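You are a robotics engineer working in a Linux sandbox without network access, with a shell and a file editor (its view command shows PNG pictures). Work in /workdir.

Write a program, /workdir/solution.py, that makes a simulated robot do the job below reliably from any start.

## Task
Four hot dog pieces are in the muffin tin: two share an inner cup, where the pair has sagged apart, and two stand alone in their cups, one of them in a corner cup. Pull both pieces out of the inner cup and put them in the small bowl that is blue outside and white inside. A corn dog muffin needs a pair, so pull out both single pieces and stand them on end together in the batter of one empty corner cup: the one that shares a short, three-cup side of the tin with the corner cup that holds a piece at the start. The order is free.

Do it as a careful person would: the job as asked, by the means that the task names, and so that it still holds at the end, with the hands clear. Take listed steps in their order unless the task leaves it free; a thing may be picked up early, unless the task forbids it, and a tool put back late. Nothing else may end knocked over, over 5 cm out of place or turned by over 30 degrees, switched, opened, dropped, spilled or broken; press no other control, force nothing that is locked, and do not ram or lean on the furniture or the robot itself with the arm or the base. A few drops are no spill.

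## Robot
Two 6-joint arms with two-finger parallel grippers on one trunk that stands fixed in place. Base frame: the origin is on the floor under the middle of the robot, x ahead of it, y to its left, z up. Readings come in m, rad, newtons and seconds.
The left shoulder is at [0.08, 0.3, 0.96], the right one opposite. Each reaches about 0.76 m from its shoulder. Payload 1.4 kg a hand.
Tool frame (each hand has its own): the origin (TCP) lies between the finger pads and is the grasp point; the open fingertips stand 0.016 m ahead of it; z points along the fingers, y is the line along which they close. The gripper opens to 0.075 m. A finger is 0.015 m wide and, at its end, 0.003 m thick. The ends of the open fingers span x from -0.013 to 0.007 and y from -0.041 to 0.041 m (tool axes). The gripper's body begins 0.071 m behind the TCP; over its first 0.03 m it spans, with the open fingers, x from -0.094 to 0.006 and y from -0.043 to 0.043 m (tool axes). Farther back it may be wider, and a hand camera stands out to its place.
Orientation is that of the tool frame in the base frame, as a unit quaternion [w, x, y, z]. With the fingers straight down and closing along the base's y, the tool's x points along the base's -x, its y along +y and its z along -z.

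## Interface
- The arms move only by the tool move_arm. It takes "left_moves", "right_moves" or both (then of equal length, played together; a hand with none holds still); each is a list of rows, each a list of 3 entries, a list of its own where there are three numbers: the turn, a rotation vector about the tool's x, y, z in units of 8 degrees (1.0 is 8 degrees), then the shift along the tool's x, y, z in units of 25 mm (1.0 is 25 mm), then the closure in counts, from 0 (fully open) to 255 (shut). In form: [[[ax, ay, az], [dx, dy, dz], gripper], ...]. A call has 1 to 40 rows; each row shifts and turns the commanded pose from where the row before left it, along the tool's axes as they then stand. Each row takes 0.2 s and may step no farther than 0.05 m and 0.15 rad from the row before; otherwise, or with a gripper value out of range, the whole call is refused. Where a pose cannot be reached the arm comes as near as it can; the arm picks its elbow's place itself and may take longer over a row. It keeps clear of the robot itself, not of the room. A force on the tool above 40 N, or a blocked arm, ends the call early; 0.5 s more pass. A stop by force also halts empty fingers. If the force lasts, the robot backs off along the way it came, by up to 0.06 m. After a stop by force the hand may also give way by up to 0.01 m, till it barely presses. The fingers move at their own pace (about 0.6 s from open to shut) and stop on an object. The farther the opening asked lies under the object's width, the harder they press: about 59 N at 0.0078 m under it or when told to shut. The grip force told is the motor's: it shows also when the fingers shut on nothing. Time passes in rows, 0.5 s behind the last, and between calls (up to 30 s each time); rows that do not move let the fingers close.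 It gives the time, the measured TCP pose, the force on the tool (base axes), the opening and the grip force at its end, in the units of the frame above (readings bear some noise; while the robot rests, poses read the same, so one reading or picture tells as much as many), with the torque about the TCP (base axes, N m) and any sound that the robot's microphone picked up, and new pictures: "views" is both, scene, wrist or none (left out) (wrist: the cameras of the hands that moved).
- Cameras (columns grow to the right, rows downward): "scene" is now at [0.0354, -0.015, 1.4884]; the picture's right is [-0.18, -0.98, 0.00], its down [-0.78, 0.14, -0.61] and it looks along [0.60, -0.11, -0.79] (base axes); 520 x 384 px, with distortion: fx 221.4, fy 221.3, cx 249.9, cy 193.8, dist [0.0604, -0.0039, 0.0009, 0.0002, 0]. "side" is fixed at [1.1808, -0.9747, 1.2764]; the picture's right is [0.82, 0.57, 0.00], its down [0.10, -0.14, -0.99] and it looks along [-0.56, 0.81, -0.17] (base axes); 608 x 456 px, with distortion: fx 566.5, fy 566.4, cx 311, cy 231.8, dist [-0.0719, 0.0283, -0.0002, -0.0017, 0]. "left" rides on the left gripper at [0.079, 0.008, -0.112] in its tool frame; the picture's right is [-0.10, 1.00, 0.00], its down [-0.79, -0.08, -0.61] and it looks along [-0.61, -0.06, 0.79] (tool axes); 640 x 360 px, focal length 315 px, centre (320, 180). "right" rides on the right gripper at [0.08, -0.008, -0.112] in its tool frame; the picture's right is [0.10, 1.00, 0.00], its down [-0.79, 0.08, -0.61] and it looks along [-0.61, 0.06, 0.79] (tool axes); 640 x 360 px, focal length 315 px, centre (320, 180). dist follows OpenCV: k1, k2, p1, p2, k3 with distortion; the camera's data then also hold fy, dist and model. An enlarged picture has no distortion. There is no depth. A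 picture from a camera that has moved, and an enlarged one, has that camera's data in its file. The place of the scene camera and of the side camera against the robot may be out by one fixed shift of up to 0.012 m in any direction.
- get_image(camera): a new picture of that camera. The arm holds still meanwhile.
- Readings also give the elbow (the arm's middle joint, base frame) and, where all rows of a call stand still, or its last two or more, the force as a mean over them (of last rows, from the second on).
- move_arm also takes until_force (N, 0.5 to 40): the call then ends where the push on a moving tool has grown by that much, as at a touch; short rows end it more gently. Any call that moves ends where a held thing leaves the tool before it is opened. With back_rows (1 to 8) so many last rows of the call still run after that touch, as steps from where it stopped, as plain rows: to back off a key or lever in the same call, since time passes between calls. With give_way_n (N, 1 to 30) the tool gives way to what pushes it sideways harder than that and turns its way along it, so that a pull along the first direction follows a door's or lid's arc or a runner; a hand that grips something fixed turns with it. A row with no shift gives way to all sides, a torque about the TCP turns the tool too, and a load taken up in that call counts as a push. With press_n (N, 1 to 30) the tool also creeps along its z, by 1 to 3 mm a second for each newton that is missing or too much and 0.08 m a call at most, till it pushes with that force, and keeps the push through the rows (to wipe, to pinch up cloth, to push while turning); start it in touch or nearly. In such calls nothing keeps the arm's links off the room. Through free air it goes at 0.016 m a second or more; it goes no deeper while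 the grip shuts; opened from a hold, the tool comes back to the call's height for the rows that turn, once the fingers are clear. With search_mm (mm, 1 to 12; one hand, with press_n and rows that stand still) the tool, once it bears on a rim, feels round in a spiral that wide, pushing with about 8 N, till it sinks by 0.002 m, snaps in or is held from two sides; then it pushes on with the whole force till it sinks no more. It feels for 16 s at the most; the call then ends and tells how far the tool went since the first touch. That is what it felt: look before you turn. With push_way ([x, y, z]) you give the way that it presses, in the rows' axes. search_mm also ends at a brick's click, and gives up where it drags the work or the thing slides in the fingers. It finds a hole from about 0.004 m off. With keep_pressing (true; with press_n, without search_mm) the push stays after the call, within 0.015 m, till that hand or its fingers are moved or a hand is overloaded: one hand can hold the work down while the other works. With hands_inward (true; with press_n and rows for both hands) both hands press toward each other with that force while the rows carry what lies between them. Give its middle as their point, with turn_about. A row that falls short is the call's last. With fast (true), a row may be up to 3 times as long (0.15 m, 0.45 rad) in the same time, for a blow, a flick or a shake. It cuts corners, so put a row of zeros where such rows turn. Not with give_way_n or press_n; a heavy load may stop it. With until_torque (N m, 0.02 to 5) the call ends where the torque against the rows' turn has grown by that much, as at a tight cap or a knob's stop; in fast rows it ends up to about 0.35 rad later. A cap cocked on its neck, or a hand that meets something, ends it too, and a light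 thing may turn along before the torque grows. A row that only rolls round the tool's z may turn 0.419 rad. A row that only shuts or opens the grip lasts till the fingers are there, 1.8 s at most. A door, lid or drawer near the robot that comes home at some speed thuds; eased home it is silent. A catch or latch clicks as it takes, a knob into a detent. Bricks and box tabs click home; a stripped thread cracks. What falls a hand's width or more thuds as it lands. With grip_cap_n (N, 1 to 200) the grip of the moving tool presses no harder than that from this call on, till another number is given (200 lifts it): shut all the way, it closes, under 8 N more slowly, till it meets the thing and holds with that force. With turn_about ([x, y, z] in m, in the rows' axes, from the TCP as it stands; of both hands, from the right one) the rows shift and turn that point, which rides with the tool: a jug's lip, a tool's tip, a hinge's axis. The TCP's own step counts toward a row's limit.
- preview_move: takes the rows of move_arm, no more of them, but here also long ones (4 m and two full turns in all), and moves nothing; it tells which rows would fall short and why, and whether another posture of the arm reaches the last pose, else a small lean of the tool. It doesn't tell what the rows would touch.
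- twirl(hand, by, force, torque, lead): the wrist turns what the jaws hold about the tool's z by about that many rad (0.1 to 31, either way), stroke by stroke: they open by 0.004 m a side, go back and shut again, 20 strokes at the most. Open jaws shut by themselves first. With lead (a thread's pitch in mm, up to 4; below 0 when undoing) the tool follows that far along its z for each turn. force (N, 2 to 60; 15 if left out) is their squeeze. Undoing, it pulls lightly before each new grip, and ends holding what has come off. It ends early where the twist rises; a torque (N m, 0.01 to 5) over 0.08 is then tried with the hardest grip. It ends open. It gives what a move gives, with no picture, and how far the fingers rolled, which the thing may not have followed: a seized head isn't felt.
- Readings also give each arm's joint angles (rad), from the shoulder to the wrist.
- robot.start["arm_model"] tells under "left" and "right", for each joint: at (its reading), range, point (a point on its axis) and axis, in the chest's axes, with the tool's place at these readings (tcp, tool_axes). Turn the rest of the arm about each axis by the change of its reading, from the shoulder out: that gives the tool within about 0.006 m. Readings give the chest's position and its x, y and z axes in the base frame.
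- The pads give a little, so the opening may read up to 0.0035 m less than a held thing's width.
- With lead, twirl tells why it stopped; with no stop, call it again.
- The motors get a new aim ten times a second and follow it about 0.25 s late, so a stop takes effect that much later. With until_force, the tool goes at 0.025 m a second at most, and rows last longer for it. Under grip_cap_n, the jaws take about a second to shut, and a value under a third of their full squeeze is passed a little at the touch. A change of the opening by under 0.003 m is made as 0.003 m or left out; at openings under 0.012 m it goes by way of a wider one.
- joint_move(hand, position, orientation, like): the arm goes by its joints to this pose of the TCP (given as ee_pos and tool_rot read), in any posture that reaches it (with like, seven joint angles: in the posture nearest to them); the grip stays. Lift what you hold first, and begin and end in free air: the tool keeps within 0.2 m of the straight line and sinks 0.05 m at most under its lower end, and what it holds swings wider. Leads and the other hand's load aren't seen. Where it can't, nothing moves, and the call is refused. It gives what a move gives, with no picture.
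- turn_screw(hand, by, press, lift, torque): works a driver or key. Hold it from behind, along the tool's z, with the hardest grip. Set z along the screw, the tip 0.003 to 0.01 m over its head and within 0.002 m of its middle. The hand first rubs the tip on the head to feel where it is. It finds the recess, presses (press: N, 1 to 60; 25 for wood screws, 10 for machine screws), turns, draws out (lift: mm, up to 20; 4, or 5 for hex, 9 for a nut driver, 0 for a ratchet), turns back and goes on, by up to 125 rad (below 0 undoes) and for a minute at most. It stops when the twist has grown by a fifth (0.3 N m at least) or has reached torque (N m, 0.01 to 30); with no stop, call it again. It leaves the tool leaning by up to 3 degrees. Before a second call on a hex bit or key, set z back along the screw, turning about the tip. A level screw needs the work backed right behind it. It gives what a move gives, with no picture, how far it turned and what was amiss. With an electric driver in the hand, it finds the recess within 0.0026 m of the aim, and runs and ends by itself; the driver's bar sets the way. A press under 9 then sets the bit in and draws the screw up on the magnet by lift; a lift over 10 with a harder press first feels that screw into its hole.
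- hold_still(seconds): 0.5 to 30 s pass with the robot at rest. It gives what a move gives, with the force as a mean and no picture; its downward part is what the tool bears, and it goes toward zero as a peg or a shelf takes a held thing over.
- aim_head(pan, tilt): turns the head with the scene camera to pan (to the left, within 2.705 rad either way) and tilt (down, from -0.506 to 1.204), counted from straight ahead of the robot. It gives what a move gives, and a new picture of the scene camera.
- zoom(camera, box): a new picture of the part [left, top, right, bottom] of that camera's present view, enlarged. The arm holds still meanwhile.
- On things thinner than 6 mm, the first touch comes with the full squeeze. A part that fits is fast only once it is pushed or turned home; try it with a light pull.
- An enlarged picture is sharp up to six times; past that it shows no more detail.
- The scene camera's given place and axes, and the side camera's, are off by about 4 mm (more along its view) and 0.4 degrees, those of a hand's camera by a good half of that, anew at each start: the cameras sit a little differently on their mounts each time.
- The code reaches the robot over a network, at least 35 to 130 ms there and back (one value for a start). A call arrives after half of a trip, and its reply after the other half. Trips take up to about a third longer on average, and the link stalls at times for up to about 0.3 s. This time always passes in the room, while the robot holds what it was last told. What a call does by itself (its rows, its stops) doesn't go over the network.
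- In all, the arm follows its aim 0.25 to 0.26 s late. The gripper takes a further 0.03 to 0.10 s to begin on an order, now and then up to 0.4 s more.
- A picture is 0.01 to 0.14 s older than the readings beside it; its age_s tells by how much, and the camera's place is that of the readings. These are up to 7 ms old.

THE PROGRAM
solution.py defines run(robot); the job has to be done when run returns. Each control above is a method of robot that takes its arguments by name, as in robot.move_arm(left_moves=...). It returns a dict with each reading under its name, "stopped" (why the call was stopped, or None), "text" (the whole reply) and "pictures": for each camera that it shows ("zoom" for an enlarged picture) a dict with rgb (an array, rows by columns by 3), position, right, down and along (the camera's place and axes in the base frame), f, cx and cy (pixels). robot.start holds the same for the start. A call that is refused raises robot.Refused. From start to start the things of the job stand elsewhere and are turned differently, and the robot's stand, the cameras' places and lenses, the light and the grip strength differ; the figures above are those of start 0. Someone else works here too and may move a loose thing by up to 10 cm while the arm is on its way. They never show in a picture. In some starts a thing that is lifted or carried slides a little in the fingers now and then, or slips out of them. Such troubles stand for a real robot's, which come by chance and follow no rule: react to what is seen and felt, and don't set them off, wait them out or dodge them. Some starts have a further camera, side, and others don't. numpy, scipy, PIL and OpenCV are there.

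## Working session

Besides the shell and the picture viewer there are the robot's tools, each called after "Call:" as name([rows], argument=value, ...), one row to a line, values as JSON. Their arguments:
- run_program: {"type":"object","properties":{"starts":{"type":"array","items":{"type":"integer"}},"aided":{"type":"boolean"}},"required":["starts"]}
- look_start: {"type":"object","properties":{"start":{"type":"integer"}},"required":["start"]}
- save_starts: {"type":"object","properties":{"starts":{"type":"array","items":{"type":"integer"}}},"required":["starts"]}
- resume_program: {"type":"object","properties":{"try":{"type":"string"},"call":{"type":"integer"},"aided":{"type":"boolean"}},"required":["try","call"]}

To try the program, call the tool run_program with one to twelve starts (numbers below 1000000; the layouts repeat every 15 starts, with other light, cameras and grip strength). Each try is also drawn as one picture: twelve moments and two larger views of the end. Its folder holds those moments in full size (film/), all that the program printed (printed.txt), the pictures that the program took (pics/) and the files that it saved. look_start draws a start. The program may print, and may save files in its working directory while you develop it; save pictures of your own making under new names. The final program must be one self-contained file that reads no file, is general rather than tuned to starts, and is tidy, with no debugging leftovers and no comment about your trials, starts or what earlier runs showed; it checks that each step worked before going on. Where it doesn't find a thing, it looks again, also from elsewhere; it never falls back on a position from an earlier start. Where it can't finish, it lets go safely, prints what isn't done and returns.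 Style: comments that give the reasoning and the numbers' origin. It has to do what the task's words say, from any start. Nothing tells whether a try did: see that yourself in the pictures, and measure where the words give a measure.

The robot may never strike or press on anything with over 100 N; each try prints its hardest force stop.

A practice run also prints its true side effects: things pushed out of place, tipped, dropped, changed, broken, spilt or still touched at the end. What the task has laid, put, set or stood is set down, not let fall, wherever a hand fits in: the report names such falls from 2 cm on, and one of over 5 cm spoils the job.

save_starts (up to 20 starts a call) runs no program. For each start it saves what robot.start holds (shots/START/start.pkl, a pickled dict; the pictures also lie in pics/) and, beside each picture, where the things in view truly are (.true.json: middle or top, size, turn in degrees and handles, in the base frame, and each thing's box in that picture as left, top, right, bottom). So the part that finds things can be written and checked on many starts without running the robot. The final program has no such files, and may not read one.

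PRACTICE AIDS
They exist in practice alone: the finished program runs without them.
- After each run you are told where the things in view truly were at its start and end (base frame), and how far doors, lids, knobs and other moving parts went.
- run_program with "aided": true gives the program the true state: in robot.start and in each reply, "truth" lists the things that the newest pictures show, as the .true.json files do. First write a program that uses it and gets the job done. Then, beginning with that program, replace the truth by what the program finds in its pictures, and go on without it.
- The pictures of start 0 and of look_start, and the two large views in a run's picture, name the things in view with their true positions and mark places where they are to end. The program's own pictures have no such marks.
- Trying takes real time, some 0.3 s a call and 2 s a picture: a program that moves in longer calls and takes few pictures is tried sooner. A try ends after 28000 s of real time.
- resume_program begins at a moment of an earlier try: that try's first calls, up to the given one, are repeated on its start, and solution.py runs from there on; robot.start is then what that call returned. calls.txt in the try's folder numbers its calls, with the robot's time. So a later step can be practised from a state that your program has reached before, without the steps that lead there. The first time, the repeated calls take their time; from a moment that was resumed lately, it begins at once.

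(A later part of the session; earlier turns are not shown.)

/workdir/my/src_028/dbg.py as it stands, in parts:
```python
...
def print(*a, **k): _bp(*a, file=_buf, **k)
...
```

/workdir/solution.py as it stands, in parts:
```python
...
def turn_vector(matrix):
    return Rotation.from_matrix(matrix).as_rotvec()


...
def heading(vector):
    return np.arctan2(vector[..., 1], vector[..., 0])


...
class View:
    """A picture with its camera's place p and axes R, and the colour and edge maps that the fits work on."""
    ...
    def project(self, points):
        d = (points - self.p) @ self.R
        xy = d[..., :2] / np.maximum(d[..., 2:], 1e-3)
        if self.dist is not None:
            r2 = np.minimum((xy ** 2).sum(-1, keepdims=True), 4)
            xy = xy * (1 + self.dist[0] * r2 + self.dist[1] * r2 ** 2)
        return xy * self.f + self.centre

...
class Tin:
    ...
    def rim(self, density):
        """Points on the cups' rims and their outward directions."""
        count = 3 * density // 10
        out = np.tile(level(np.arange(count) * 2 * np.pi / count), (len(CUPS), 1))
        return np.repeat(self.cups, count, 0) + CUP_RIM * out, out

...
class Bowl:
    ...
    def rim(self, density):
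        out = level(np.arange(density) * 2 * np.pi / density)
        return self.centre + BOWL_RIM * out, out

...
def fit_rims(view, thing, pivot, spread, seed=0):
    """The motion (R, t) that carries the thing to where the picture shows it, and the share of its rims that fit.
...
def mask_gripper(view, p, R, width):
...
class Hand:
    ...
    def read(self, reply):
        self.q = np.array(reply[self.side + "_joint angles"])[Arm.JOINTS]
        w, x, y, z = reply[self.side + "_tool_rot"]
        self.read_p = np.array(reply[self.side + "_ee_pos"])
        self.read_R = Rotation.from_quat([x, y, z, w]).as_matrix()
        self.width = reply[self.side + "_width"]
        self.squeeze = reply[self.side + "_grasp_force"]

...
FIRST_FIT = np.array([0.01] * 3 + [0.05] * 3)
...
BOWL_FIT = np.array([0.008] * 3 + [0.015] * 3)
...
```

Call:
run_program(starts=[1012,1013,1014,1015,1016,1017,1018,1019,1020,1021,1022,1023])

```text
start 1012: the program ran to its end; ended at 473 s after 286 calls; force stops 0; side effects: none; picture: runs/028_start1012/film.png
truly, at the start (base frame, m): hot dog piece middle [0.684, 0.198, 0.943], turned 8.0 degrees; cereal bowl middle [0.676, -0.149, 0.944], turned -35.0 degrees; hot dog piece middle [0.674, 0.162, 0.942], turned 174.0 degrees; hot dog piece middle [0.603, 0.288, 0.941], turned 0.0 degrees; near row first muffin cup top [0.594, 0.102, 0.912], turned 0.0 degrees; hot dog piece middle [0.687, 0.29, 0.945], turned -14.0 degrees; muffin tin middle [0.72, 0.189, 0.925], turned 0.0 degrees
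truly, at the end (base frame, m): hot dog piece middle [0.675, -0.135, 0.947], turned 14.0 degrees; cereal bowl middle [0.676, -0.149, 0.944], turned -35.0 degrees; hot dog piece middle [0.671, -0.164, 0.942], turned 165.0 degrees; hot dog piece middle [0.594, 0.101, 0.94], turned 6.0 degrees; near row first muffin cup top [0.594, 0.102, 0.912], turned 0.0 degrees; hot dog piece middle [0.593, 0.087, 0.944], turned 3.0 degrees
Done.

start 1013: the program ran to its end; ended at 450 s after 269 calls; force stops 0; side effects: none; picture: runs/028_start1013/film.png
truly, at the start (base frame, m): hot dog piece middle [0.634, 0.09, 0.943], turned 8.0 degrees; cereal bowl middle [0.591, -0.232, 0.944], turned 3.0 degrees; hot dog piece middle [0.624, 0.054, 0.942], turned 174.0 degrees; hot dog piece middle [0.553, 0.18, 0.941], turned 0.0 degrees; near row first muffin cup top [0.544, -0.006, 0.912], turned 0.0 degrees; hot dog piece middle [0.637, 0.182, 0.945], turned -14.0 degrees; muffin tin middle [0.67, 0.081, 0.925], turned 0.0 degrees
truly, at the end (base frame, m): hot dog piece middle [0.595, -0.243, 0.947], turned 14.0 degrees; cereal bowl middle [0.591, -0.232, 0.944], turned 3.0 degrees; hot dog piece middle [0.588, -0.216, 0.942], turned -170.0 degrees; hot dog piece middle [0.54, -0.004, 0.94], turned -2.0 degrees; near row first muffin cup top [0.544, -0.006, 0.912], turned 0.0 degrees; hot dog piece middle [0.539, -0.019, 0.947], turned -10.0 degrees
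Done.

start 1014: the program ran to its end; ended at 443 s after 275 calls; force stops 0; side effects: none; picture: runs/028_start1014/film.png
truly, at the start (base frame, m): hot dog piece middle [0.634, 0.052, 0.943], turned 8.0 degrees; cereal bowl middle [0.568, -0.251, 0.944], turned -22.0 degrees; hot dog piece middle [0.624, 0.016, 0.942], turned 174.0 degrees; hot dog piece middle [0.553, 0.142, 0.941], turned 0.0 degrees; near row first muffin cup top [0.544, -0.044, 0.912], turned 0.0 degrees; hot dog piece middle [0.637, 0.144, 0.945], turned -14.0 degrees; muffin tin middle [0.67, 0.043, 0.925], turned 0.0 degrees
truly, at the end (base frame, m): hot dog piece middle [0.576, -0.263, 0.947], turned 45.0 degrees; cereal bowl middle [0.568, -0.251, 0.944], turned -22.0 degrees; hot dog piece middle [0.571, -0.237, 0.942], turned 156.0 degrees; hot dog piece middle [0.544, -0.039, 0.941], turned -5.0 degrees; near row first muffin cup top [0.544, -0.044, 0.912], turned 0.0 degrees; hot dog piece middle [0.545, -0.053, 0.944], turned -7.0 degrees
Done.

start 1015: the program ran to its end; ended at 374 s after 225 calls; force stops 0; side effects: none; picture: runs/028_start1015/film.png
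truly, at the start (base frame, m): hot dog piece middle [0.634, -0.047, 0.943], turned 8.0 degrees; cereal bowl middle [0.536, -0.358, 0.944], turned -176.0 degrees; hot dog piece middle [0.624, -0.083, 0.942], turned 174.0 degrees; hot dog piece middle [0.553, 0.043, 0.941], turned 0.0 degrees; near row first muffin cup top [0.544, -0.143, 0.912], turned 0.0 degrees; hot dog piece middle [0.637, 0.045, 0.945], turned -14.0 degrees; muffin tin middle [0.67, -0.056, 0.925], turned 0.0 degrees
truly, at the end (base frame, m): hot dog piece middle [0.545, -0.351, 0.923], turned 5.0 degrees; cereal bowl middle [0.536, -0.358, 0.944], turned -176.0 degrees; hot dog piece middle [0.522, -0.36, 0.923], turned 168.0 degrees; hot dog piece middle [0.541, -0.142, 0.942], turned 3.0 degrees; near row first muffin cup top [0.544, -0.143, 0.912], turned 0.0 degrees; hot dog piece middle [0.545, -0.154, 0.945], turned 3.0 degrees
Done.

start 1016: the program ran to its end; ended at 435 s after 257 calls; force stops 0; side effects: none; picture: runs/028_start1016/film.png
truly, at the start (base frame, m): hot dog piece middle [0.634, 0.157, 0.943], turned 8.0 degrees; cereal bowl middle [0.599, -0.207, 0.944], turned -166.0 degrees; hot dog piece middle [0.624, 0.121, 0.942], turned 174.0 degrees; hot dog piece middle [0.553, 0.247, 0.941], turned 0.0 degrees; near row first muffin cup top [0.544, 0.061, 0.912], turned 0.0 degrees; hot dog piece middle [0.637, 0.249, 0.945], turned -14.0 degrees; muffin tin middle [0.67, 0.148, 0.925], turned 0.0 degrees
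truly, at the end (base frame, m): hot dog piece middle [0.592, -0.206, 0.923], turned -27.0 degrees; cereal bowl middle [0.599, -0.207, 0.944], turned -165.0 degrees; hot dog piece middle [0.613, -0.213, 0.923], turned -28.0 degrees; hot dog piece middle [0.542, 0.061, 0.94], turned -3.0 degrees; near row first muffin cup top [0.544, 0.061, 0.912], turned 0.0 degrees; hot dog piece middle [0.542, 0.047, 0.944], turned -4.0 degrees
Done.

start 1017: the program ran to its end; ended at 338 s after 204 calls; force stops 0; side effects: none; picture: runs/028_start1017/film.png
truly, at the start (base frame, m): hot dog piece middle [0.634, -0.088, 0.943], turned 8.0 degrees; cereal bowl middle [0.627, -0.399, 0.944], turned 121.0 degrees; hot dog piece middle [0.624, -0.124, 0.942], turned 174.0 degrees; hot dog piece middle [0.553, 0.002, 0.941], turned 0.0 degrees; near row first muffin cup top [0.544, -0.184, 0.912], turned 0.0 degrees; hot dog piece middle [0.637, 0.004, 0.945], turned -14.0 degrees; muffin tin middle [0.67, -0.097, 0.925], turned 0.0 degrees
truly, at the end (base frame, m): hot dog piece middle [0.628, -0.398, 0.923], turned -24.0 degrees; cereal bowl middle [0.627, -0.399, 0.944], turned 121.0 degrees; hot dog piece middle [0.605, -0.394, 0.923], turned 156.0 degrees; hot dog piece middle [0.539, -0.18, 0.941], turned -5.0 degrees; near row first muffin cup top [0.544, -0.184, 0.912], turned 0.0 degrees; hot dog piece middle [0.54, -0.193, 0.945], turned -11.0 degrees
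Setback: the bowl is not where it was
Done.

start 1018: the program ran to its end; ended at 457 s after 278 calls; force stops 0; side effects: none; picture: runs/028_start1018/film.png
truly, at the start (base frame, m): hot dog piece middle [0.637, 0.159, 0.943], turned 8.0 degrees; cereal bowl middle [0.538, -0.195, 0.944], turned 176.0 degrees; hot dog piece middle [0.627, 0.123, 0.942], turned 174.0 degrees; hot dog piece middle [0.556, 0.249, 0.941], turned 0.0 degrees; near row first muffin cup top [0.547, 0.063, 0.912], turned 0.0 degrees; hot dog piece middle [0.64, 0.251, 0.945], turned -14.0 degrees; muffin tin middle [0.673, 0.15, 0.925], turned 0.0 degrees
truly, at the end (base frame, m): hot dog piece middle [0.54, -0.18, 0.947], turned -1.0 degrees; cereal bowl middle [0.538, -0.195, 0.944], turned 176.0 degrees; hot dog piece middle [0.531, -0.211, 0.942], turned 165.0 degrees; hot dog piece middle [0.546, 0.065, 0.94], turned -4.0 degrees; near row first muffin cup top [0.547, 0.063, 0.912], turned 0.0 degrees; hot dog piece middle [0.545, 0.052, 0.945], turned -3.0 degrees
Done.

start 1019: the program ran to its end; ended at 444 s after 272 calls; force stops 0; side effects: none; picture: runs/028_start1019/film.png
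truly, at the start (base frame, m): hot dog piece middle [0.586, 0.109, 0.943], turned 8.0 degrees; cereal bowl middle [0.616, -0.196, 0.944], turned -3.0 degrees; hot dog piece middle [0.576, 0.073, 0.942], turned 174.0 degrees; hot dog piece middle [0.505, 0.199, 0.941], turned 0.0 degrees; near row first muffin cup top [0.496, 0.013, 0.912], turned 0.0 degrees; hot dog piece middle [0.589, 0.201, 0.945], turned -14.0 degrees; muffin tin middle [0.622, 0.1, 0.925], turned 0.0 degrees
truly, at the end (base frame, m): hot dog piece middle [0.623, -0.205, 0.947], turned 46.0 degrees; cereal bowl middle [0.616, -0.196, 0.944], turned -3.0 degrees; hot dog piece middle [0.623, -0.188, 0.942], turned 150.0 degrees; hot dog piece middle [0.494, 0.015, 0.94], turned -3.0 degrees; near row first muffin cup top [0.496, 0.013, 0.912], turned 0.0 degrees; hot dog piece middle [0.497, 0.002, 0.944], turned 5.0 degrees
Done.

start 1020: the program ran to its end; ended at 415 s after 243 calls; force stops 0; side effects: none; picture: runs/028_start1020/film.png
truly, at the start (base frame, m): hot dog piece middle [0.699, 0.159, 0.943], turned 8.0 degrees; cereal bowl middle [0.604, -0.172, 0.944], turned -117.0 degrees; hot dog piece middle [0.689, 0.123, 0.942], turned 174.0 degrees; hot dog piece middle [0.618, 0.249, 0.941], turned 0.0 degrees; near row first muffin cup top [0.609, 0.063, 0.912], turned 0.0 degrees; hot dog piece middle [0.702, 0.251, 0.945], turned -14.0 degrees; muffin tin middle [0.735, 0.15, 0.925], turned 0.0 degrees
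truly, at the end (base frame, m): hot dog piece middle [0.569, -0.105, 0.947], turned -32.0 degrees; cereal bowl middle [0.577, -0.093, 0.944], turned -117.0 degrees; hot dog piece middle [0.586, -0.083, 0.942], turned 144.0 degrees; hot dog piece middle [0.608, 0.068, 0.94], turned 0.0 degrees; near row first muffin cup top [0.609, 0.063, 0.912], turned 0.0 degrees; hot dog piece middle [0.607, 0.053, 0.947], turned -1.0 degrees
Done.

start 1021: the program ran to its end; ended at 455 s after 281 calls; force stops 0; side effects: none; picture: runs/028_start1021/film.png
truly, at the start (base frame, m): hot dog piece middle [0.562, 0.159, 0.943], turned 8.0 degrees; cereal bowl middle [0.518, -0.202, 0.944], turned -136.0 degrees; hot dog piece middle [0.552, 0.123, 0.942], turned 174.0 degrees; hot dog piece middle [0.481, 0.249, 0.941], turned 0.0 degrees; near row first muffin cup top [0.472, 0.063, 0.912], turned 0.0 degrees; hot dog piece middle [0.565, 0.251, 0.945], turned -14.0 degrees; muffin tin middle [0.598, 0.15, 0.925], turned 0.0 degrees
truly, at the end (base frame, m): hot dog piece middle [0.52, -0.218, 0.947], turned 5.0 degrees; cereal bowl middle [0.518, -0.202, 0.944], turned -136.0 degrees; hot dog piece middle [0.528, -0.193, 0.942], turned 141.0 degrees; hot dog piece middle [0.467, 0.069, 0.94], turned 1.0 degrees; near row first muffin cup top [0.472, 0.063, 0.912], turned 0.0 degrees; hot dog piece middle [0.467, 0.055, 0.944], turned 2.0 degrees; muffin tin middle [0.598, 0.15, 0.925], turned 0.0 degrees
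Done.

start 1022: the program ran to its end; ended at 438 s after 261 calls; force stops 0; side effects: none; picture: runs/028_start1022/film.png
truly, at the start (base frame, m): hot dog piece middle [0.684, 0.142, 0.943], turned 8.0 degrees; cereal bowl middle [0.624, -0.147, 0.944], turned -143.0 degrees; hot dog piece middle [0.674, 0.106, 0.942], turned 174.0 degrees; hot dog piece middle [0.603, 0.232, 0.941], turned 0.0 degrees; near row first muffin cup top [0.594, 0.046, 0.912], turned 0.0 degrees; hot dog piece middle [0.687, 0.234, 0.945], turned -14.0 degrees; muffin tin middle [0.72, 0.133, 0.925], turned 0.0 degrees
truly, at the end (base frame, m): hot dog piece middle [0.62, -0.134, 0.947], turned 27.0 degrees; cereal bowl middle [0.624, -0.147, 0.944], turned -143.0 degrees; hot dog piece middle [0.619, -0.161, 0.942], turned 166.0 degrees; hot dog piece middle [0.59, 0.047, 0.942], turned -14.0 degrees; near row first muffin cup top [0.594, 0.046, 0.912], turned 0.0 degrees; hot dog piece middle [0.586, 0.034, 0.948], turned -18.0 degrees
Setback: the bowl is not where it was
Done.

start 1023: the program ran to its end; ended at 306 s after 188 calls; force stops 0; side effects: none; picture: runs/028_start1023/film.png
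truly, at the start (base frame, m): hot dog piece middle [0.588, 0.059, 0.943], turned 8.0 degrees; cereal bowl middle [0.464, -0.208, 0.944], turned -2.0 degrees; hot dog piece middle [0.578, 0.023, 0.942], turned 174.0 degrees; hot dog piece middle [0.507, 0.149, 0.941], turned 0.0 degrees; near row first muffin cup top [0.498, -0.037, 0.912], turned 0.0 degrees; hot dog piece middle [0.591, 0.151, 0.945], turned -14.0 degrees; muffin tin middle [0.624, 0.05, 0.925], turned 0.0 degrees
truly, at the end (base frame, m): hot dog piece middle [0.453, -0.219, 0.947], turned -46.0 degrees; cereal bowl middle [0.464, -0.208, 0.944], turned -1.0 degrees; hot dog piece middle [0.475, -0.2, 0.942], turned 127.0 degrees; hot dog piece middle [0.496, -0.033, 0.94], turned -3.0 degrees; near row first muffin cup top [0.498, -0.037, 0.912], turned 0.0 degrees; hot dog piece middle [0.494, -0.047, 0.946], turned -7.0 degrees; side plate middle [0.725, 0.5, 0.92], turned -180.0 degrees
Done.
```

```bash
cd /workdir && python3 endview.py 'runs/028_*' && for d in runs/028_*; do echo $d: $(cat $d/printed.txt | tr '\n' ' '); done
```

```text
runs/028_start1012: Done.
runs/028_start1013: Done.
runs/028_start1014: Done.
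runs/028_start1015: Done.
runs/028_start1016: Done.
runs/028_start1017: Setback: the bowl is not where it was Done.
runs/028_start1018: Done.
runs/028_start1019: Done.
runs/028_start1020: Done.
runs/028_start1021: Done.
runs/028_start1022: Setback: the bowl is not where it was Done.
runs/028_start1023: Done.
```

View /workdir/my/o.png

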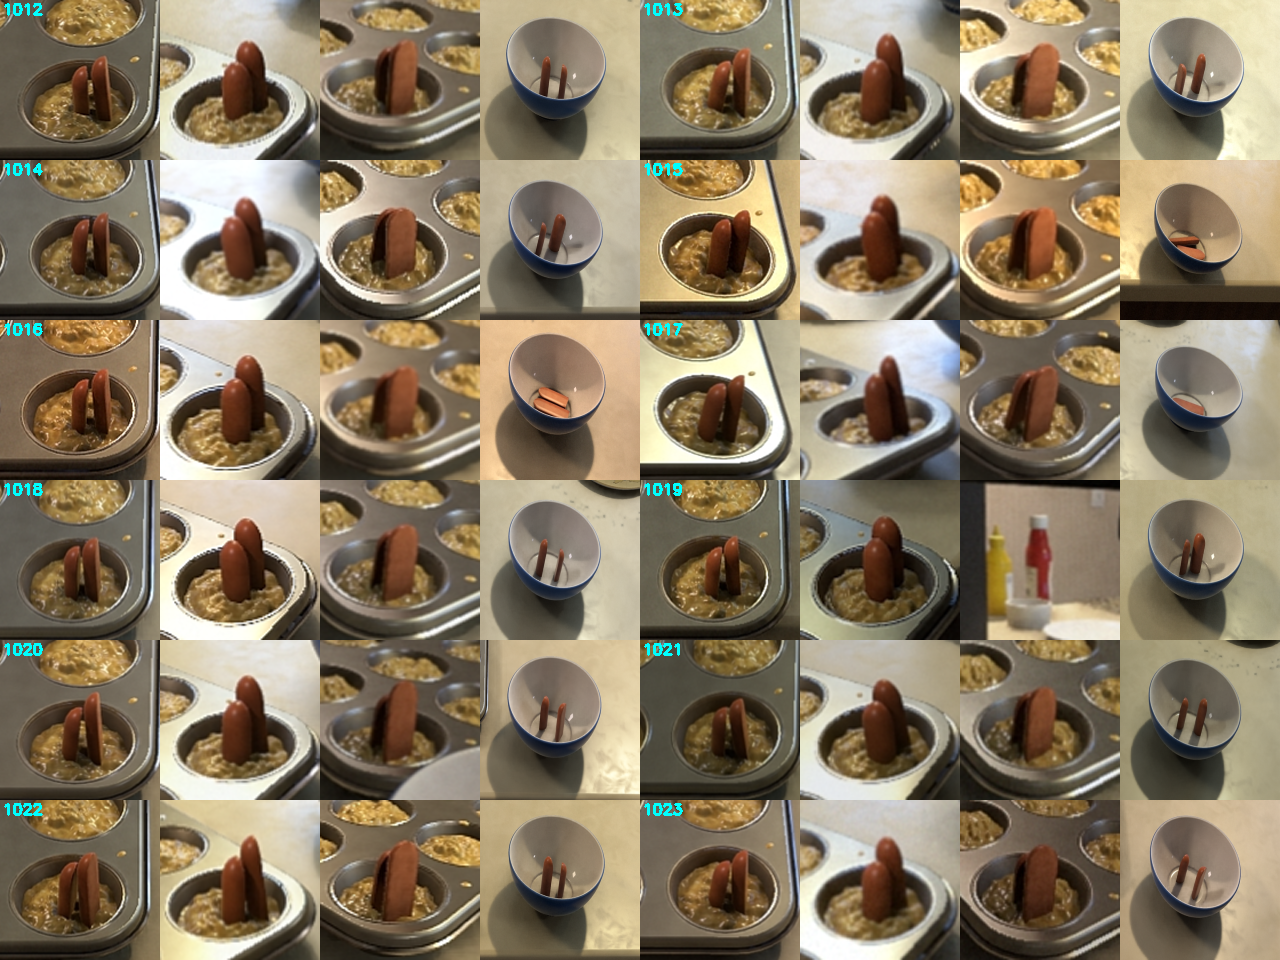

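```bash
cd /workdir && cat endview.py; ls runs/028_start1019/pics | tail -8; ls runs/028_start1017/pics; ls runs/028_start1022/pics; cat mont.py
```

```text
# montage of the last pictures of each try: goal cup from scene / both hands, and bowl
import sys,glob,json,cv2,numpy as np
def red(im):
    r,g,b=np.moveaxis(np.log(cv2.GaussianBlur(im[...,::-1].astype(np.float32),(0,0),.7)+10),-1,0)
    x=(r-g)-.35*np.maximum(g-b,0);br=g>np.median(g)
    return ((x-np.median(x[br])>.28)&(np.exp(r-np.median(g[br]))>.36)).astype(np.uint8)
def crop(f,h,flip,n=160):
    im=cv2.imread(f);m=cv2.morphologyEx(red(im),cv2.MORPH_OPEN,np.ones((5,5)))
    k,lab,st,cen=cv2.connectedComponentsWithStats(m)
    H,W=m.shape
    c=min(range(1,k),key=lambda j:np.hypot(cen[j][0]-W/2,cen[j][1]-H/3)-(st[j,4]>150)*1e3) if k>1 else None
    x,y=cen[c] if c else (W/2,H/2)
    o=cv2.resize(cv2.getRectSubPix(im,(2*h,2*h),(float(x),float(y))),(n,n),interpolation=cv2.INTER_CUBIC)
    return o[::-1,::-1] if flip else o
cells=[]
for d in sorted(glob.glob(sys.argv[1])):
    z=sorted(glob.glob(d+'/pics/*_zoom.png'))[-2:];w=sorted(glob.glob(d+'/pics/*_left.png')+glob.glob(d+'/pics/*_right.png'))[-2:]
    b=cv2.resize(cv2.imread(z[1]),(160,160),interpolation=cv2.INTER_AREA)
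    row=np.hstack([crop(z[0],70,0)]+[crop(f,50,1) for f in w]+[b]).copy()
    cv2.putText(row,d.split('start')[1],(2,14),0,.5,(255,255,0),2);cells.append(row)
if len(cells)%2: cells.append(0*cells[0])
cv2.imwrite('my/o.png',np.vstack([np.hstack(cells[k:k+2]) for k in range(0,len(cells),2)]))
300_zoom.json
300_zoom.png
301_zoom.json
301_zoom.png
304_left.json
304_left.png
307_right.json
307_right.png
000_left.json
000_left.png
000_right.json
000_right.png
000_scene.json
000_scene.png
000_side.json
000_side.png
006_left.json
006_left.png
012_right.json
012_right.png
013_scene.json
013_scene.png
014_zoom.json
014_zoom.png
015_scene.json
015_scene.png
016_zoom.json
016_zoom.png
018_left.json
018_left.png
022_right.json
022_right.png
027_right.json
027_right.png
043_right.json
043_right.png
057_zoom.json
057_zoom.png
058_zoom.json
058_zoom.png
061_left.json
061_left.png
065_right.json
065_right.png
069_right.json
069_right.png
087_right.json
087_right.png
089_zoom.json
089_zoom.png
090_zoom.json
090_zoom.png
094_right.json
094_right.png
110_zoom.json
110_zoom.png
111_zoom.json
111_zoom.png
113_left.json
113_left.png
117_right.json
117_right.png
121_right.json
121_right.png
137_right.json
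137_right.png
153_zoom.json
153_zoom.png
154_zoom.json
154_zoom.png
156_left.json
156_left.png
160_right.json
160_right.png
164_right.json
164_right.png
190_right.json
190_right.png
202_zoom.json
202_zoom.png
203_zoom.json
203_zoom.png
206_left.json
206_left.png
209_right.json
209_right.png
213_right.json
213_right.png
229_zoom.json
229_zoom.png
230_zoom.json
230_zoom.png
232_left.json
232_left.png
235_right.json
235_right.png
000_left.json
000_left.png
000_right.json
000_right.png
000_scene.json
000_scene.png
000_side.json
000_side.png
006_left.json
006_left.png
012_right.json
012_right.png
013_scene.json
013_scene.png
014_zoom.json
014_zoom.png
015_scene.json
015_scene.png
016_zoom.json
016_zoom.png
018_left.json
018_left.png
022_right.json
022_right.png
027_left.json
027_left.png
044_left.json
044_left.png
059_zoom.json
059_zoom.png
060_zoom.json
060_zoom.png
062_left.json
062_left.png
066_right.json
066_right.png
071_right.json
071_right.png
086_right.json
086_right.png
100_zoom.json
100_zoom.png
101_zoom.json
101_zoom.png
103_left.json
103_left.png
107_right.json
107_right.png
113_left.json
113_left.png
132_left.json
132_left.png
145_zoom.json
145_zoom.png
146_zoom.json
146_zoom.png
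149_left.json
149_left.png
152_right.json
152_right.png
156_right.json
156_right.png
170_right.json
170_right.png
173_zoom.json
173_zoom.png
174_zoom.json
174_zoom.png
177_right.json
177_right.png
190_zoom.json
190_zoom.png
191_zoom.json
191_zoom.png
193_left.json
193_left.png
197_right.json
197_right.png
201_left.json
201_left.png
215_left.json
215_left.png
227_zoom.json
227_zoom.png
228_zoom.json
228_zoom.png
231_left.json
231_left.png
234_right.json
234_right.png
238_left.json
238_left.png
251_left.json
251_left.png
263_zoom.json
263_zoom.png
264_zoom.json
264_zoom.png
266_left.json
266_left.png
270_right.json
270_right.png
273_left.json
273_left.png
291_zoom.json
291_zoom.png
292_zoom.json
292_zoom.png
294_left.json
294_left.png
298_right.json
298_right.png
import sys,cv2,numpy as np
def mont(files,out,cols=3,w=520,h=None):
    ims=[]
    for f in files:
        im=cv2.imread(f) if isinstance(f,str) else f
        im=cv2.resize(im,(w,int(im.shape[0]*w/im.shape[1])),interpolation=cv2.INTER_AREA if im.shape[1]>w else cv2.INTER_CUBIC)
        if isinstance(f,str): cv2.putText(im,f.split('/')[-1][:-4],(3,14),0,0.5,(0,255,0),1)
        ims.append(im)
    rows=[]
    for i in range(0,len(ims),cols):
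        r=ims[i:i+cols];H=max(x.shape[0] for x in r)
        r=[np.pad(x,((0,H-x.shape[0]),(0,0),(0,0))) for x in r]+[np.zeros((H,w,3),np.uint8)]*(cols-len(r))
        rows.append(np.hstack(r))
    cv2.imwrite(out,np.vstack(rows))
if __name__=='__main__':
    mont(sys.argv[4:],sys.argv[1],int(sys.argv[2]),int(sys.argv[3]))
```

```bash
cd /workdir && python3 mont.py my/o.png 2 640 runs/028_start1017/pics/087_right.png runs/028_start1017/pics/094_right.png runs/028_start1022/pics/170_right.png runs/028_start1022/pics/177_right.png runs/028_start1019/pics/307_right.png runs/028_start1022/pics/086_right.png; cat e19.py | head -40; cat runs/028_start1017/pics/087_right.json
```

```text
# offline: cycles needed to stand a fallen single, over lean directions
exec(open('e5.py').read().split("def one(s)")[0])
def case(a):
    s,hd,roll=a
    J,c,b=job(s);del J.pieces['A'],J.pieces['B'];out=[]
    up=level(np.radians(hd))*np.sin(1.2)+UP*np.cos(1.2);cup=J.counter.tin.cups[2]
    f=UP if roll else np.cross(UP,up)
    J.pieces['C']=Piece(np.r_[cup[:2],.943]+level(np.radians(hd))*.013+up*.0275,up,f,.055)
    play(J,c,'C',out)
    return '%d hd%d r%d: '%a+' | '.join(o[2:].rsplit(' ',1)[0] for o in out)
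if __name__=='__main__':
    from multiprocessing import Pool
    with Pool(2) as P:
        for o in P.imap(case,[(s,hd,r) for s in (9,0) for hd in range(0,360,45) for r in (0,1)]): print(' '.join(o.split()))
{"position": [0.4816, -0.498, 1.0597], "right": [-0.593, 0.8005, -0.0871], "down": [0.0043, 0.1113, 0.9938], "along": [0.8052, 0.5889, -0.0695], "f": 314.7, "cx": 320.0, "cy": 180.0, "age_s": 0.046}
```

View /workdir/my/o.png

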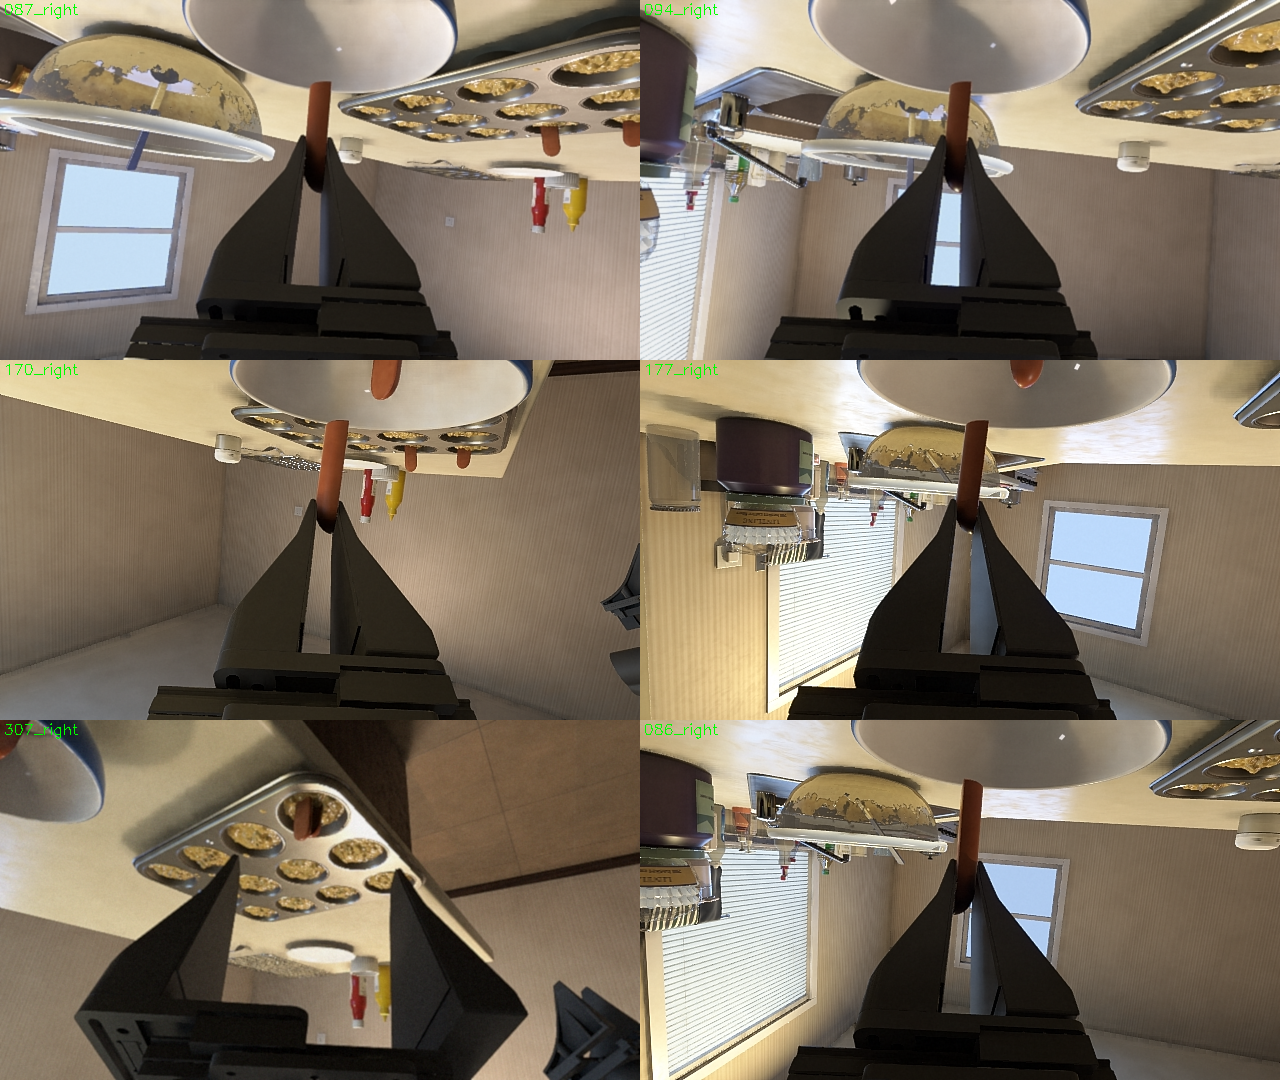

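```bash
cd /workdir && ls runs/028_start1017; sed -n 80,100p runs/028_start1017/calls.txt | cut -c1-260; cat src/dbg.py
```

```text
calls.txt
film
film.png
pics
printed.txt
solution.py
80 141.5 s move_arm
81 142.4 s move_arm
82 143.2 s move_arm
83 144.0 s move_arm
84 144.8 s move_arm
85 145.5 s move_arm
86 146.5 s move_arm
87 148.2 s move_arm
88 149.8 s move_arm
89 151.2 s move_arm
90 153.4 s move_arm
91 153.4 s zoom
92 154.0 s zoom
93 156.8 s move_arm
94 157.5 s move_arm
95 160.5 s move_arm
96 163.3 s move_arm
97 164.0 s move_arm
98 167.0 s move_arm
99 173.1 s move_arm
100 173.9 s move_arm


# ---- dev only ----
import time as _time, pickle as _pickle, traceback as _tb
import io as _io, builtins as _b, copy as _copy
FAULT = False
_buf = _io.StringIO(); _bp = _b.print
def print(*a, **k): _bp(*a, file=_buf, **k)
np.set_printoptions(suppress=True, precision=3, linewidth=220)
_S = dict(tin=None, last={}, n=0, t=0, truth={}, dumps=0, carries=0)
def _ang(R): return '%.0f/%.0f' % (np.degrees(heading(R[:, 1])) - 90, np.degrees(np.arccos(-R[2, 2])))
def _v(x): return '[%s]' % ' '.join('%.0f' % c for c in np.asarray(x) * 1e3)
def _rel(J, x): return _v(x - J.counter.tin.centre * [1, 1, 0])
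def _pc(J, p): return 'mid%s lean %.0f>%.0f f%.0f L%.0f' % (_rel(J, p.middle), np.degrees(p.lean), np.degrees(heading(p.up)), np.degrees(heading(p.face)) % 180, p.length * 1e3)
_K = {'up': 'A', 'sa': 'B', 'si': 'C', 'ot': 'D'}
class _Proxy:
    def __init__(s, r): s._r = r; s.start = r.start; s.Refused = r.Refused; s._see(r.start)
    def _see(s, rep):
        for o in rep.get('truth') or []:
            if o['name'] == 'muffin tin': _S['tin'] = np.array(o['centre']) * [1, 1, 0]
        for o in rep.get('truth') or []:
            if o['name'] in ('hot dog piece', 'muffin tin', 'cereal bowl') and _S['tin'] is not None:
                k = {.058: 'A', .049: 'B', .055: 'C', .063: 'D'}.get(round(max(o['size']), 3), str(o['size'])) if o['name'][0] == 'h' else o['name'][:3]
                c = np.array(o['centre']) - (_S['tin'] if len(k) == 1 else 0); v = np.r_[c * 1e3, o.get('tilt', 0) / 2]
                _S['truth'][k] = (c, o.get('yaw'), o.get('tilt'), o.get('foot_top_z'))
                if k not in _S['last'] or np.abs(_S['last'][k] - v).max() > 2.1:
                    if k == 'cer' and k in _S['last']: print('   !! bowl moved at call', _S['n'], rep.get('left_ee_pos'), rep.get('right_ee_pos'))
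                    _S['last'][k] = v; print('      >', k, _v(c), 'y', o.get('yaw'), 't', o.get('tilt'), o.get('foot_top_z'))
    def __getattr__(s, n):
        f = getattr(s._r, n)
        def g(**k):
            rep = f(**k); _S['n'] += 1; _S['t'] = rep.get('t', _S['t']); s._see(rep)
            if rep.get('stopped'): print('   !! call', _S['n'], rep['stopped'][:70])
            for key in rep:
                if 'reach' in key or 'sound' in key or 'heard' in key: print('   !! call', _S['n'], key, rep[key])
            _S['rep'] = rep
            return rep
        return g
def _wrap(cls, name, after=None, before=None):
    f = getattr(cls, name)
    def g(self, *a, **k):
        if before: before(self, *a, **k)
        r = f(self, *a, **k)
        if after: after(self, r, *a, **k)
        return r
    setattr(cls, name, g)
_obr = off_by_a_row
def off_by_a_row(view, thing, R, t):
    r = _obr(view, thing, R, t)
    if thing.repeats:
        _, _, coloured, plain, colour = thing.probes(view)
        pixels = view.project((np.array([coloured, plain]) + np.array([0 * t] + thing.repeats)[:, None, None]) @ R.T + t)
        tint, free = sample(colour, pixels), sample(view.free, pixels).min(1)
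        gains = (free * (tint[:, 0] - tint[:, 1])).sum(1); usual = gains[0] / (free[0].sum() + 1); sc = (gains - 0.4 * usual * free.sum(1)) / usual / 12
        print('    row', view.rgb.shape[1], r, 'margin %.1f' % (sc[0] - sc[1:].max()), 'usual %.2f cups %.1f' % (usual, free[0].sum() / 12))
    return r
_fr = fit_rims
def fit_rims(view, thing, pivot, spread, seed=0):
    r = _fr(view, thing, pivot, spread, seed); (R, t), q = r
    _S['fit'] = 'q%.2f d%s r%s' % (q, _v(R @ pivot + t - pivot), np.degrees(turn_vector(R)).round(1))
    if q < .5: print('    low', type(thing).__name__, 'call', _S['n'], _S['fit'])
    return r
_fp = fit_piece
def fit_piece(p, views, counter, spread, others=()):
    r = _fp(p, views, counter, spread, others)
    if spread is CLOSE or spread is IN_HAND: print('   fit', 'hand' if spread is IN_HAND else 'close', '%.2f' % r[1], 'moved', _v(r[0].middle - p.middle), _pc(_S['J'], r[0]))
    return r
_fps = find_pieces
def find_pieces(views, counter, centre, radius, expected=()):
    r = _fps(views, counter, centre, radius, expected)
    vs = [dict(rgb=v.rgb.astype(np.uint8), position=v.p, right=v.R[:, 0], down=v.R[:, 1], along=v.R[:, 2], f=v.f, cx=v.centre[0] + .5, cy=v.centre[1] + .5, free=v.free.astype(np.uint8)) for v in views]
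    _S['dumps'] += 1
    _pickle.dump(dict(views=vs, tin=(counter.tin.centre, counter.tin.yaw), bowl=counter.bowl.centre, centre=centre, radius=radius, truth=dict(_S['truth']),
                      expected=[(p.top, p.up, p.face, p.length) for p in expected]), open('sv%02d.pkl' % _S['dumps'], 'wb'))
    print(' survey %d #%d t=%.0f found %d' % (_S['dumps'], _S['n'], _S['t'], len(r)))
    return r
def _upd(s, r):
    print('  bowl', _v(s.counter.bowl.centre[:2]), 'red %.0f' % (s.bowl_red * 1e6), 'in', len(s.in_bowl))
    for n, p in s.pieces.items():
        tr = _S['truth'].get(_K[n[:2]]); note = ''
        if tr:
            e = size(p.middle - s.counter.tin.centre * [1, 1, 0] - tr[0]); note = 'e%.0f dt%.0f' % (e * 1e3, np.degrees(p.lean) - min(tr[2], 180 - tr[2]))
            if e > .009: note += ' !! EST OFF'
        print('     ', _K[n[:2]], _pc(s, p), note)
    if all(map(s.stands, s.singles)): print('   gap %.1f' % (s.gap() * 1e3))
_wrap(Job, 'update', _upd)
_wrap(Job, '__init__', lambda s, r, robot: _S.update(J=s))
_wrap(Hand, 'register', lambda s, r, v, th, sp, *a: sp is not FIRST_FIT and print('   reg', s.side[0], type(th).__name__, r, _S['fit'], 'shift', _v(s.shift)))
_wrap(Hand, 'lower', lambda s, r, p, R: print('   at#%d' % _S['n'], _rel(_S['J'], p), _ang(R), 'err', _v(s.p - p), 'q4 %.2f' % s.q[2]))
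_wrap(Hand, 'jaws', lambda s, r, *w: (w[-1] < .012 or s.squeeze > 2) and print('     jaws #%d %.1f -> %.1f F %.1f' % (_S['n'], w[-1] * 1e3, s.width * 1e3, s.squeeze)))
_wrap(Hand, 'pinch', lambda s, r, a: print('   grip w %.1f F %.1f' % (s.width * 1e3, s.squeeze)))
_wrap(Job, 'pick', before=lambda s, n, g, cup: print('PICK #%d' % _S['n'], g.hand.side, _K[n[:2]], '->', cup, _rel(s, g.p), _ang(g.R), 'open %.0f' % (g.opening * 1e3), 'across' * g.across, 'ft%.0f' % (g.from_top * 1e3)))
_wrap(Job, 'put', before=lambda s: print('PUT #%d' % _S['n'], 'w %.1f F %.1f' % (s.load[1].hand.width * 1e3, s.load[1].hand.squeeze)))
_wrap(Job, 'press_together', before=lambda s: print('PRESS #%d' % _S['n']))
_follow = Hand.follow
def _faulty(self, path, ways=0):
    J = _S.get('J')
    if FAULT == "drop" and J and J.load and J.load[1].hand is self:
        if 'plan' not in _S:
            rng = np.random.default_rng(int(np.asarray(J.robot.start['pictures']['scene']['rgb']).sum()))
            _S['plan'] = {k: dict(call=int(rng.choice([0, 1, 1, 2, 2, 2, 3, 4])), share=round(rng.uniform(.2, 1), 2), seen=0) for k in [rng.choice(list('CD')), rng.choice(list('ABCD'))]}
            print('   !! fault plan', _S['plan'])
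        k = _K[J.load[0][:2]]; f = _S['plan'].get(k)
        if f:
            f['seen'] += 1
            if f['seen'] - 1 == f['call']:
                _follow(self, path[:int(len(path) * f['share']) + 1], ways)
                c = self.closure; self.jaws(.025); self.jaws(OPEN * (1 - c / 255))
                raise Setback('INJECTED drop at ' + _rel(J, self.p))
    _follow(self, path, ways)
Hand.follow = _faulty
def _stale(J, when):
    if FAULT != 'move': return
    if 'mv' not in _S:
        rng = np.random.default_rng(int(np.asarray(J.robot.start['pictures']['scene']['rgb']).sum()))
        _S['rng'] = rng; _S['mv'] = dict(bowl=rng.integers(1, 3), pick=rng.integers(1, 5), put=rng.integers(1, 3))
    _S['mv'][when] -= 1
    if _S['mv'][when]: return
    rng = _S['rng']; d = rng.choice([.025, .045, .07, .085, .085, .1]) * level(rng.choice([0, 1, 2, 3]) * np.pi / 2 + rng.normal() * .25)
    print('   !! STALE', when, _v(d))
    if when == 'bowl': J.counter.bowl = Bowl(J.counter.bowl.centre + d); return
    old = J.counter.tin; tin = Tin(old.centre + d, old.yaw + rng.choice([0, .1, -.1])); R = tin.axes @ old.axes.T; t = tin.centre - R @ old.centre
    J.counter.tin = tin
    for n in J.pieces: J.pieces[n] = J.pieces[n].displaced(R, t)
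    for v in set(J.views.values()): v.displace(R, t)
_wrap(Job, 'update', lambda s, r: s.todo() and _stale(s, 'pick'))
_wrap(Job, 'put', before=lambda s: _stale(s, 'bowl') if s.load[3] is None else s.load[0] in s.singles and _stale(s, 'put'))
_run = run
def run(robot):
    t0 = _time.process_time()
    try: _run(_Proxy(robot))
    except Exception: _tb.print_exc(file=_buf)
    print('END calls', _S['n'], 't', _S['t'], 'cpu %.0f' % (_time.process_time() - t0), *['%s%s t%s' % (k, _v(v[0]), v[2]) for k, v in sorted(_S['truth'].items()) if k in 'CD'])
    open('log.txt', 'w').write(_buf.getvalue())
    _bp(*[l[:150] for l in _buf.getvalue().split('\n') if l.startswith(('Setback', 'Not done', 'END', 'Trace', '   !! bowl')) or 'Error' in l][-7:], sep='\n')
```

```bash
cd /workdir && cat > e22.py <<'E'
# offline: bowl fit in a hand's hover picture
import sys,json,numpy as np,cv2
from PIL import Image
exec(open('solution.py').read())
def load(f):
    d=json.load(open(f[:-3]+'json'));d['rgb']=np.array(Image.open(f).convert('RGB'));v=View(d)
    side='left' if 'left' in f else 'right';s=1 if side=='left' else -1
    Rc=Rotation.from_matrix(np.c_[[-.1*s,1,0],[-.79,-.08*s,-.61],[-.61,-.06*s,.79]]).as_matrix()
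    R=v.R@Rc.T;p=v.p-R@[.079,.008*s,-.112];mask_gripper(v,p,R,.009);return v,p,R
if __name__=='__main__':
  ims=[]
  for f,c in [('runs/028_start1017/pics/087_right.png',[.627,-.399]),('runs/028_start1017/pics/094_right.png',[.627,-.399]),('runs/028_start1022/pics/170_right.png',[.624,-.147]),('runs/028_start1022/pics/177_right.png',[.624,-.147]),('runs/028_start1022/pics/086_right.png',[.624,-.147])]:
    v,p,R=load(f);b=Bowl(c);im=v.rgb.astype(np.uint8)[...,::-1].copy()
    print(f,'yaw %.0f tilt %.0f'%(np.degrees(heading(R[:,2])),np.degrees(np.arccos(-R[2,2]))),p.round(3))
    for q in v.project(b.rim(130)[0]): cv2.circle(im,tuple(np.clip(q,-1e3,1e3).astype(int)),1,(0,0,255),-1)
    for sp in (BOWL_FIT,FIRST_FIT):
      for seed in range(2):
        (M,t),q=fit_rims(v,b,p,sp,seed);print('   q %.2f'%q,((M@p+t-p)*1e3).round(),np.degrees(turn_vector(M)).round(1))
      for q in v.project(b.rim(130)[0]@M.T+t): cv2.circle(im,tuple(np.clip(q,-1e3,1e3).astype(int)),1,(0,255,0) if sp is BOWL_FIT else (255,0,0),-1)
    ims.append(cv2.resize(im[:130,130:610],None,fx=2,fy=2,interpolation=cv2.INTER_CUBIC))
  cv2.imwrite('my/o.png',np.vstack(ims))
E
python3 e22.py
```

```text
runs/028_start1017/pics/087_right.png yaw 32 tilt 49 [ 0.592 -0.418  1.045]
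   q 0.45 [ 4.  4. -1.] [ 0.5 -0.   0. ]
   q 0.46 [ 4.  4. -1.] [ 0.5 -0.   0. ]
   q 0.48 [ 3.  2. -7.] [ 2.1 -2.9  0. ]
   q 0.48 [ 3.  2. -7.] [ 2.1 -2.9  0. ]
runs/028_start1017/pics/094_right.png yaw 2 tilt 48 [ 0.59  -0.392  1.04 ]
   q 0.82 [  3.   2. -10.] [-0.1 -0.   0. ]
   q 0.82 [  3.   2. -10.] [-0.1 -0.   0. ]
   q 0.84 [  4.   2. -10.] [-0.3 -0.1  0.1]
   q 0.83 [  4.   2. -10.] [-0.4 -0.   0.2]
runs/028_start1022/pics/170_right.png yaw 59 tilt 59 [ 0.62  -0.194  1.044]
   q 0.40 [-1.  0. 13.] [0.7 0.6 0. ]
   q 0.40 [-1.  1. 13.] [0.7 0.6 0. ]
   q 0.44 [-1. -6. 11.] [2.6 0.7 0. ]
   q 0.42 [-1. -6. 11.] [2.6 0.7 0. ]
runs/028_start1022/pics/177_right.png yaw -31 tilt 59 [ 0.586 -0.142  1.045]
   q 0.84 [2. 3. 0.] [0.1 0.4 0. ]
   q 0.84 [2. 3. 0.] [0.1 0.4 0. ]
   q 0.84 [3. 2. 0.] [0.1 0.5 0.2]
   q 0.84 [3. 2. 0.] [0.1 0.5 0.2]
runs/028_start1022/pics/086_right.png yaw -16 tilt 59 [ 0.588 -0.153  1.043]
   q 0.87 [ 2.  1. -3.] [ 0.2 -0.4  0. ]
   q 0.87 [ 3.  1. -3.] [ 0.2 -0.3  0. ]
   q 0.34 [-12.  -8.  30.] [-0.5  3.6 -0.2]
   q 0.36 [-20.  -0.  32.] [1.2 4.4 0.2]
```

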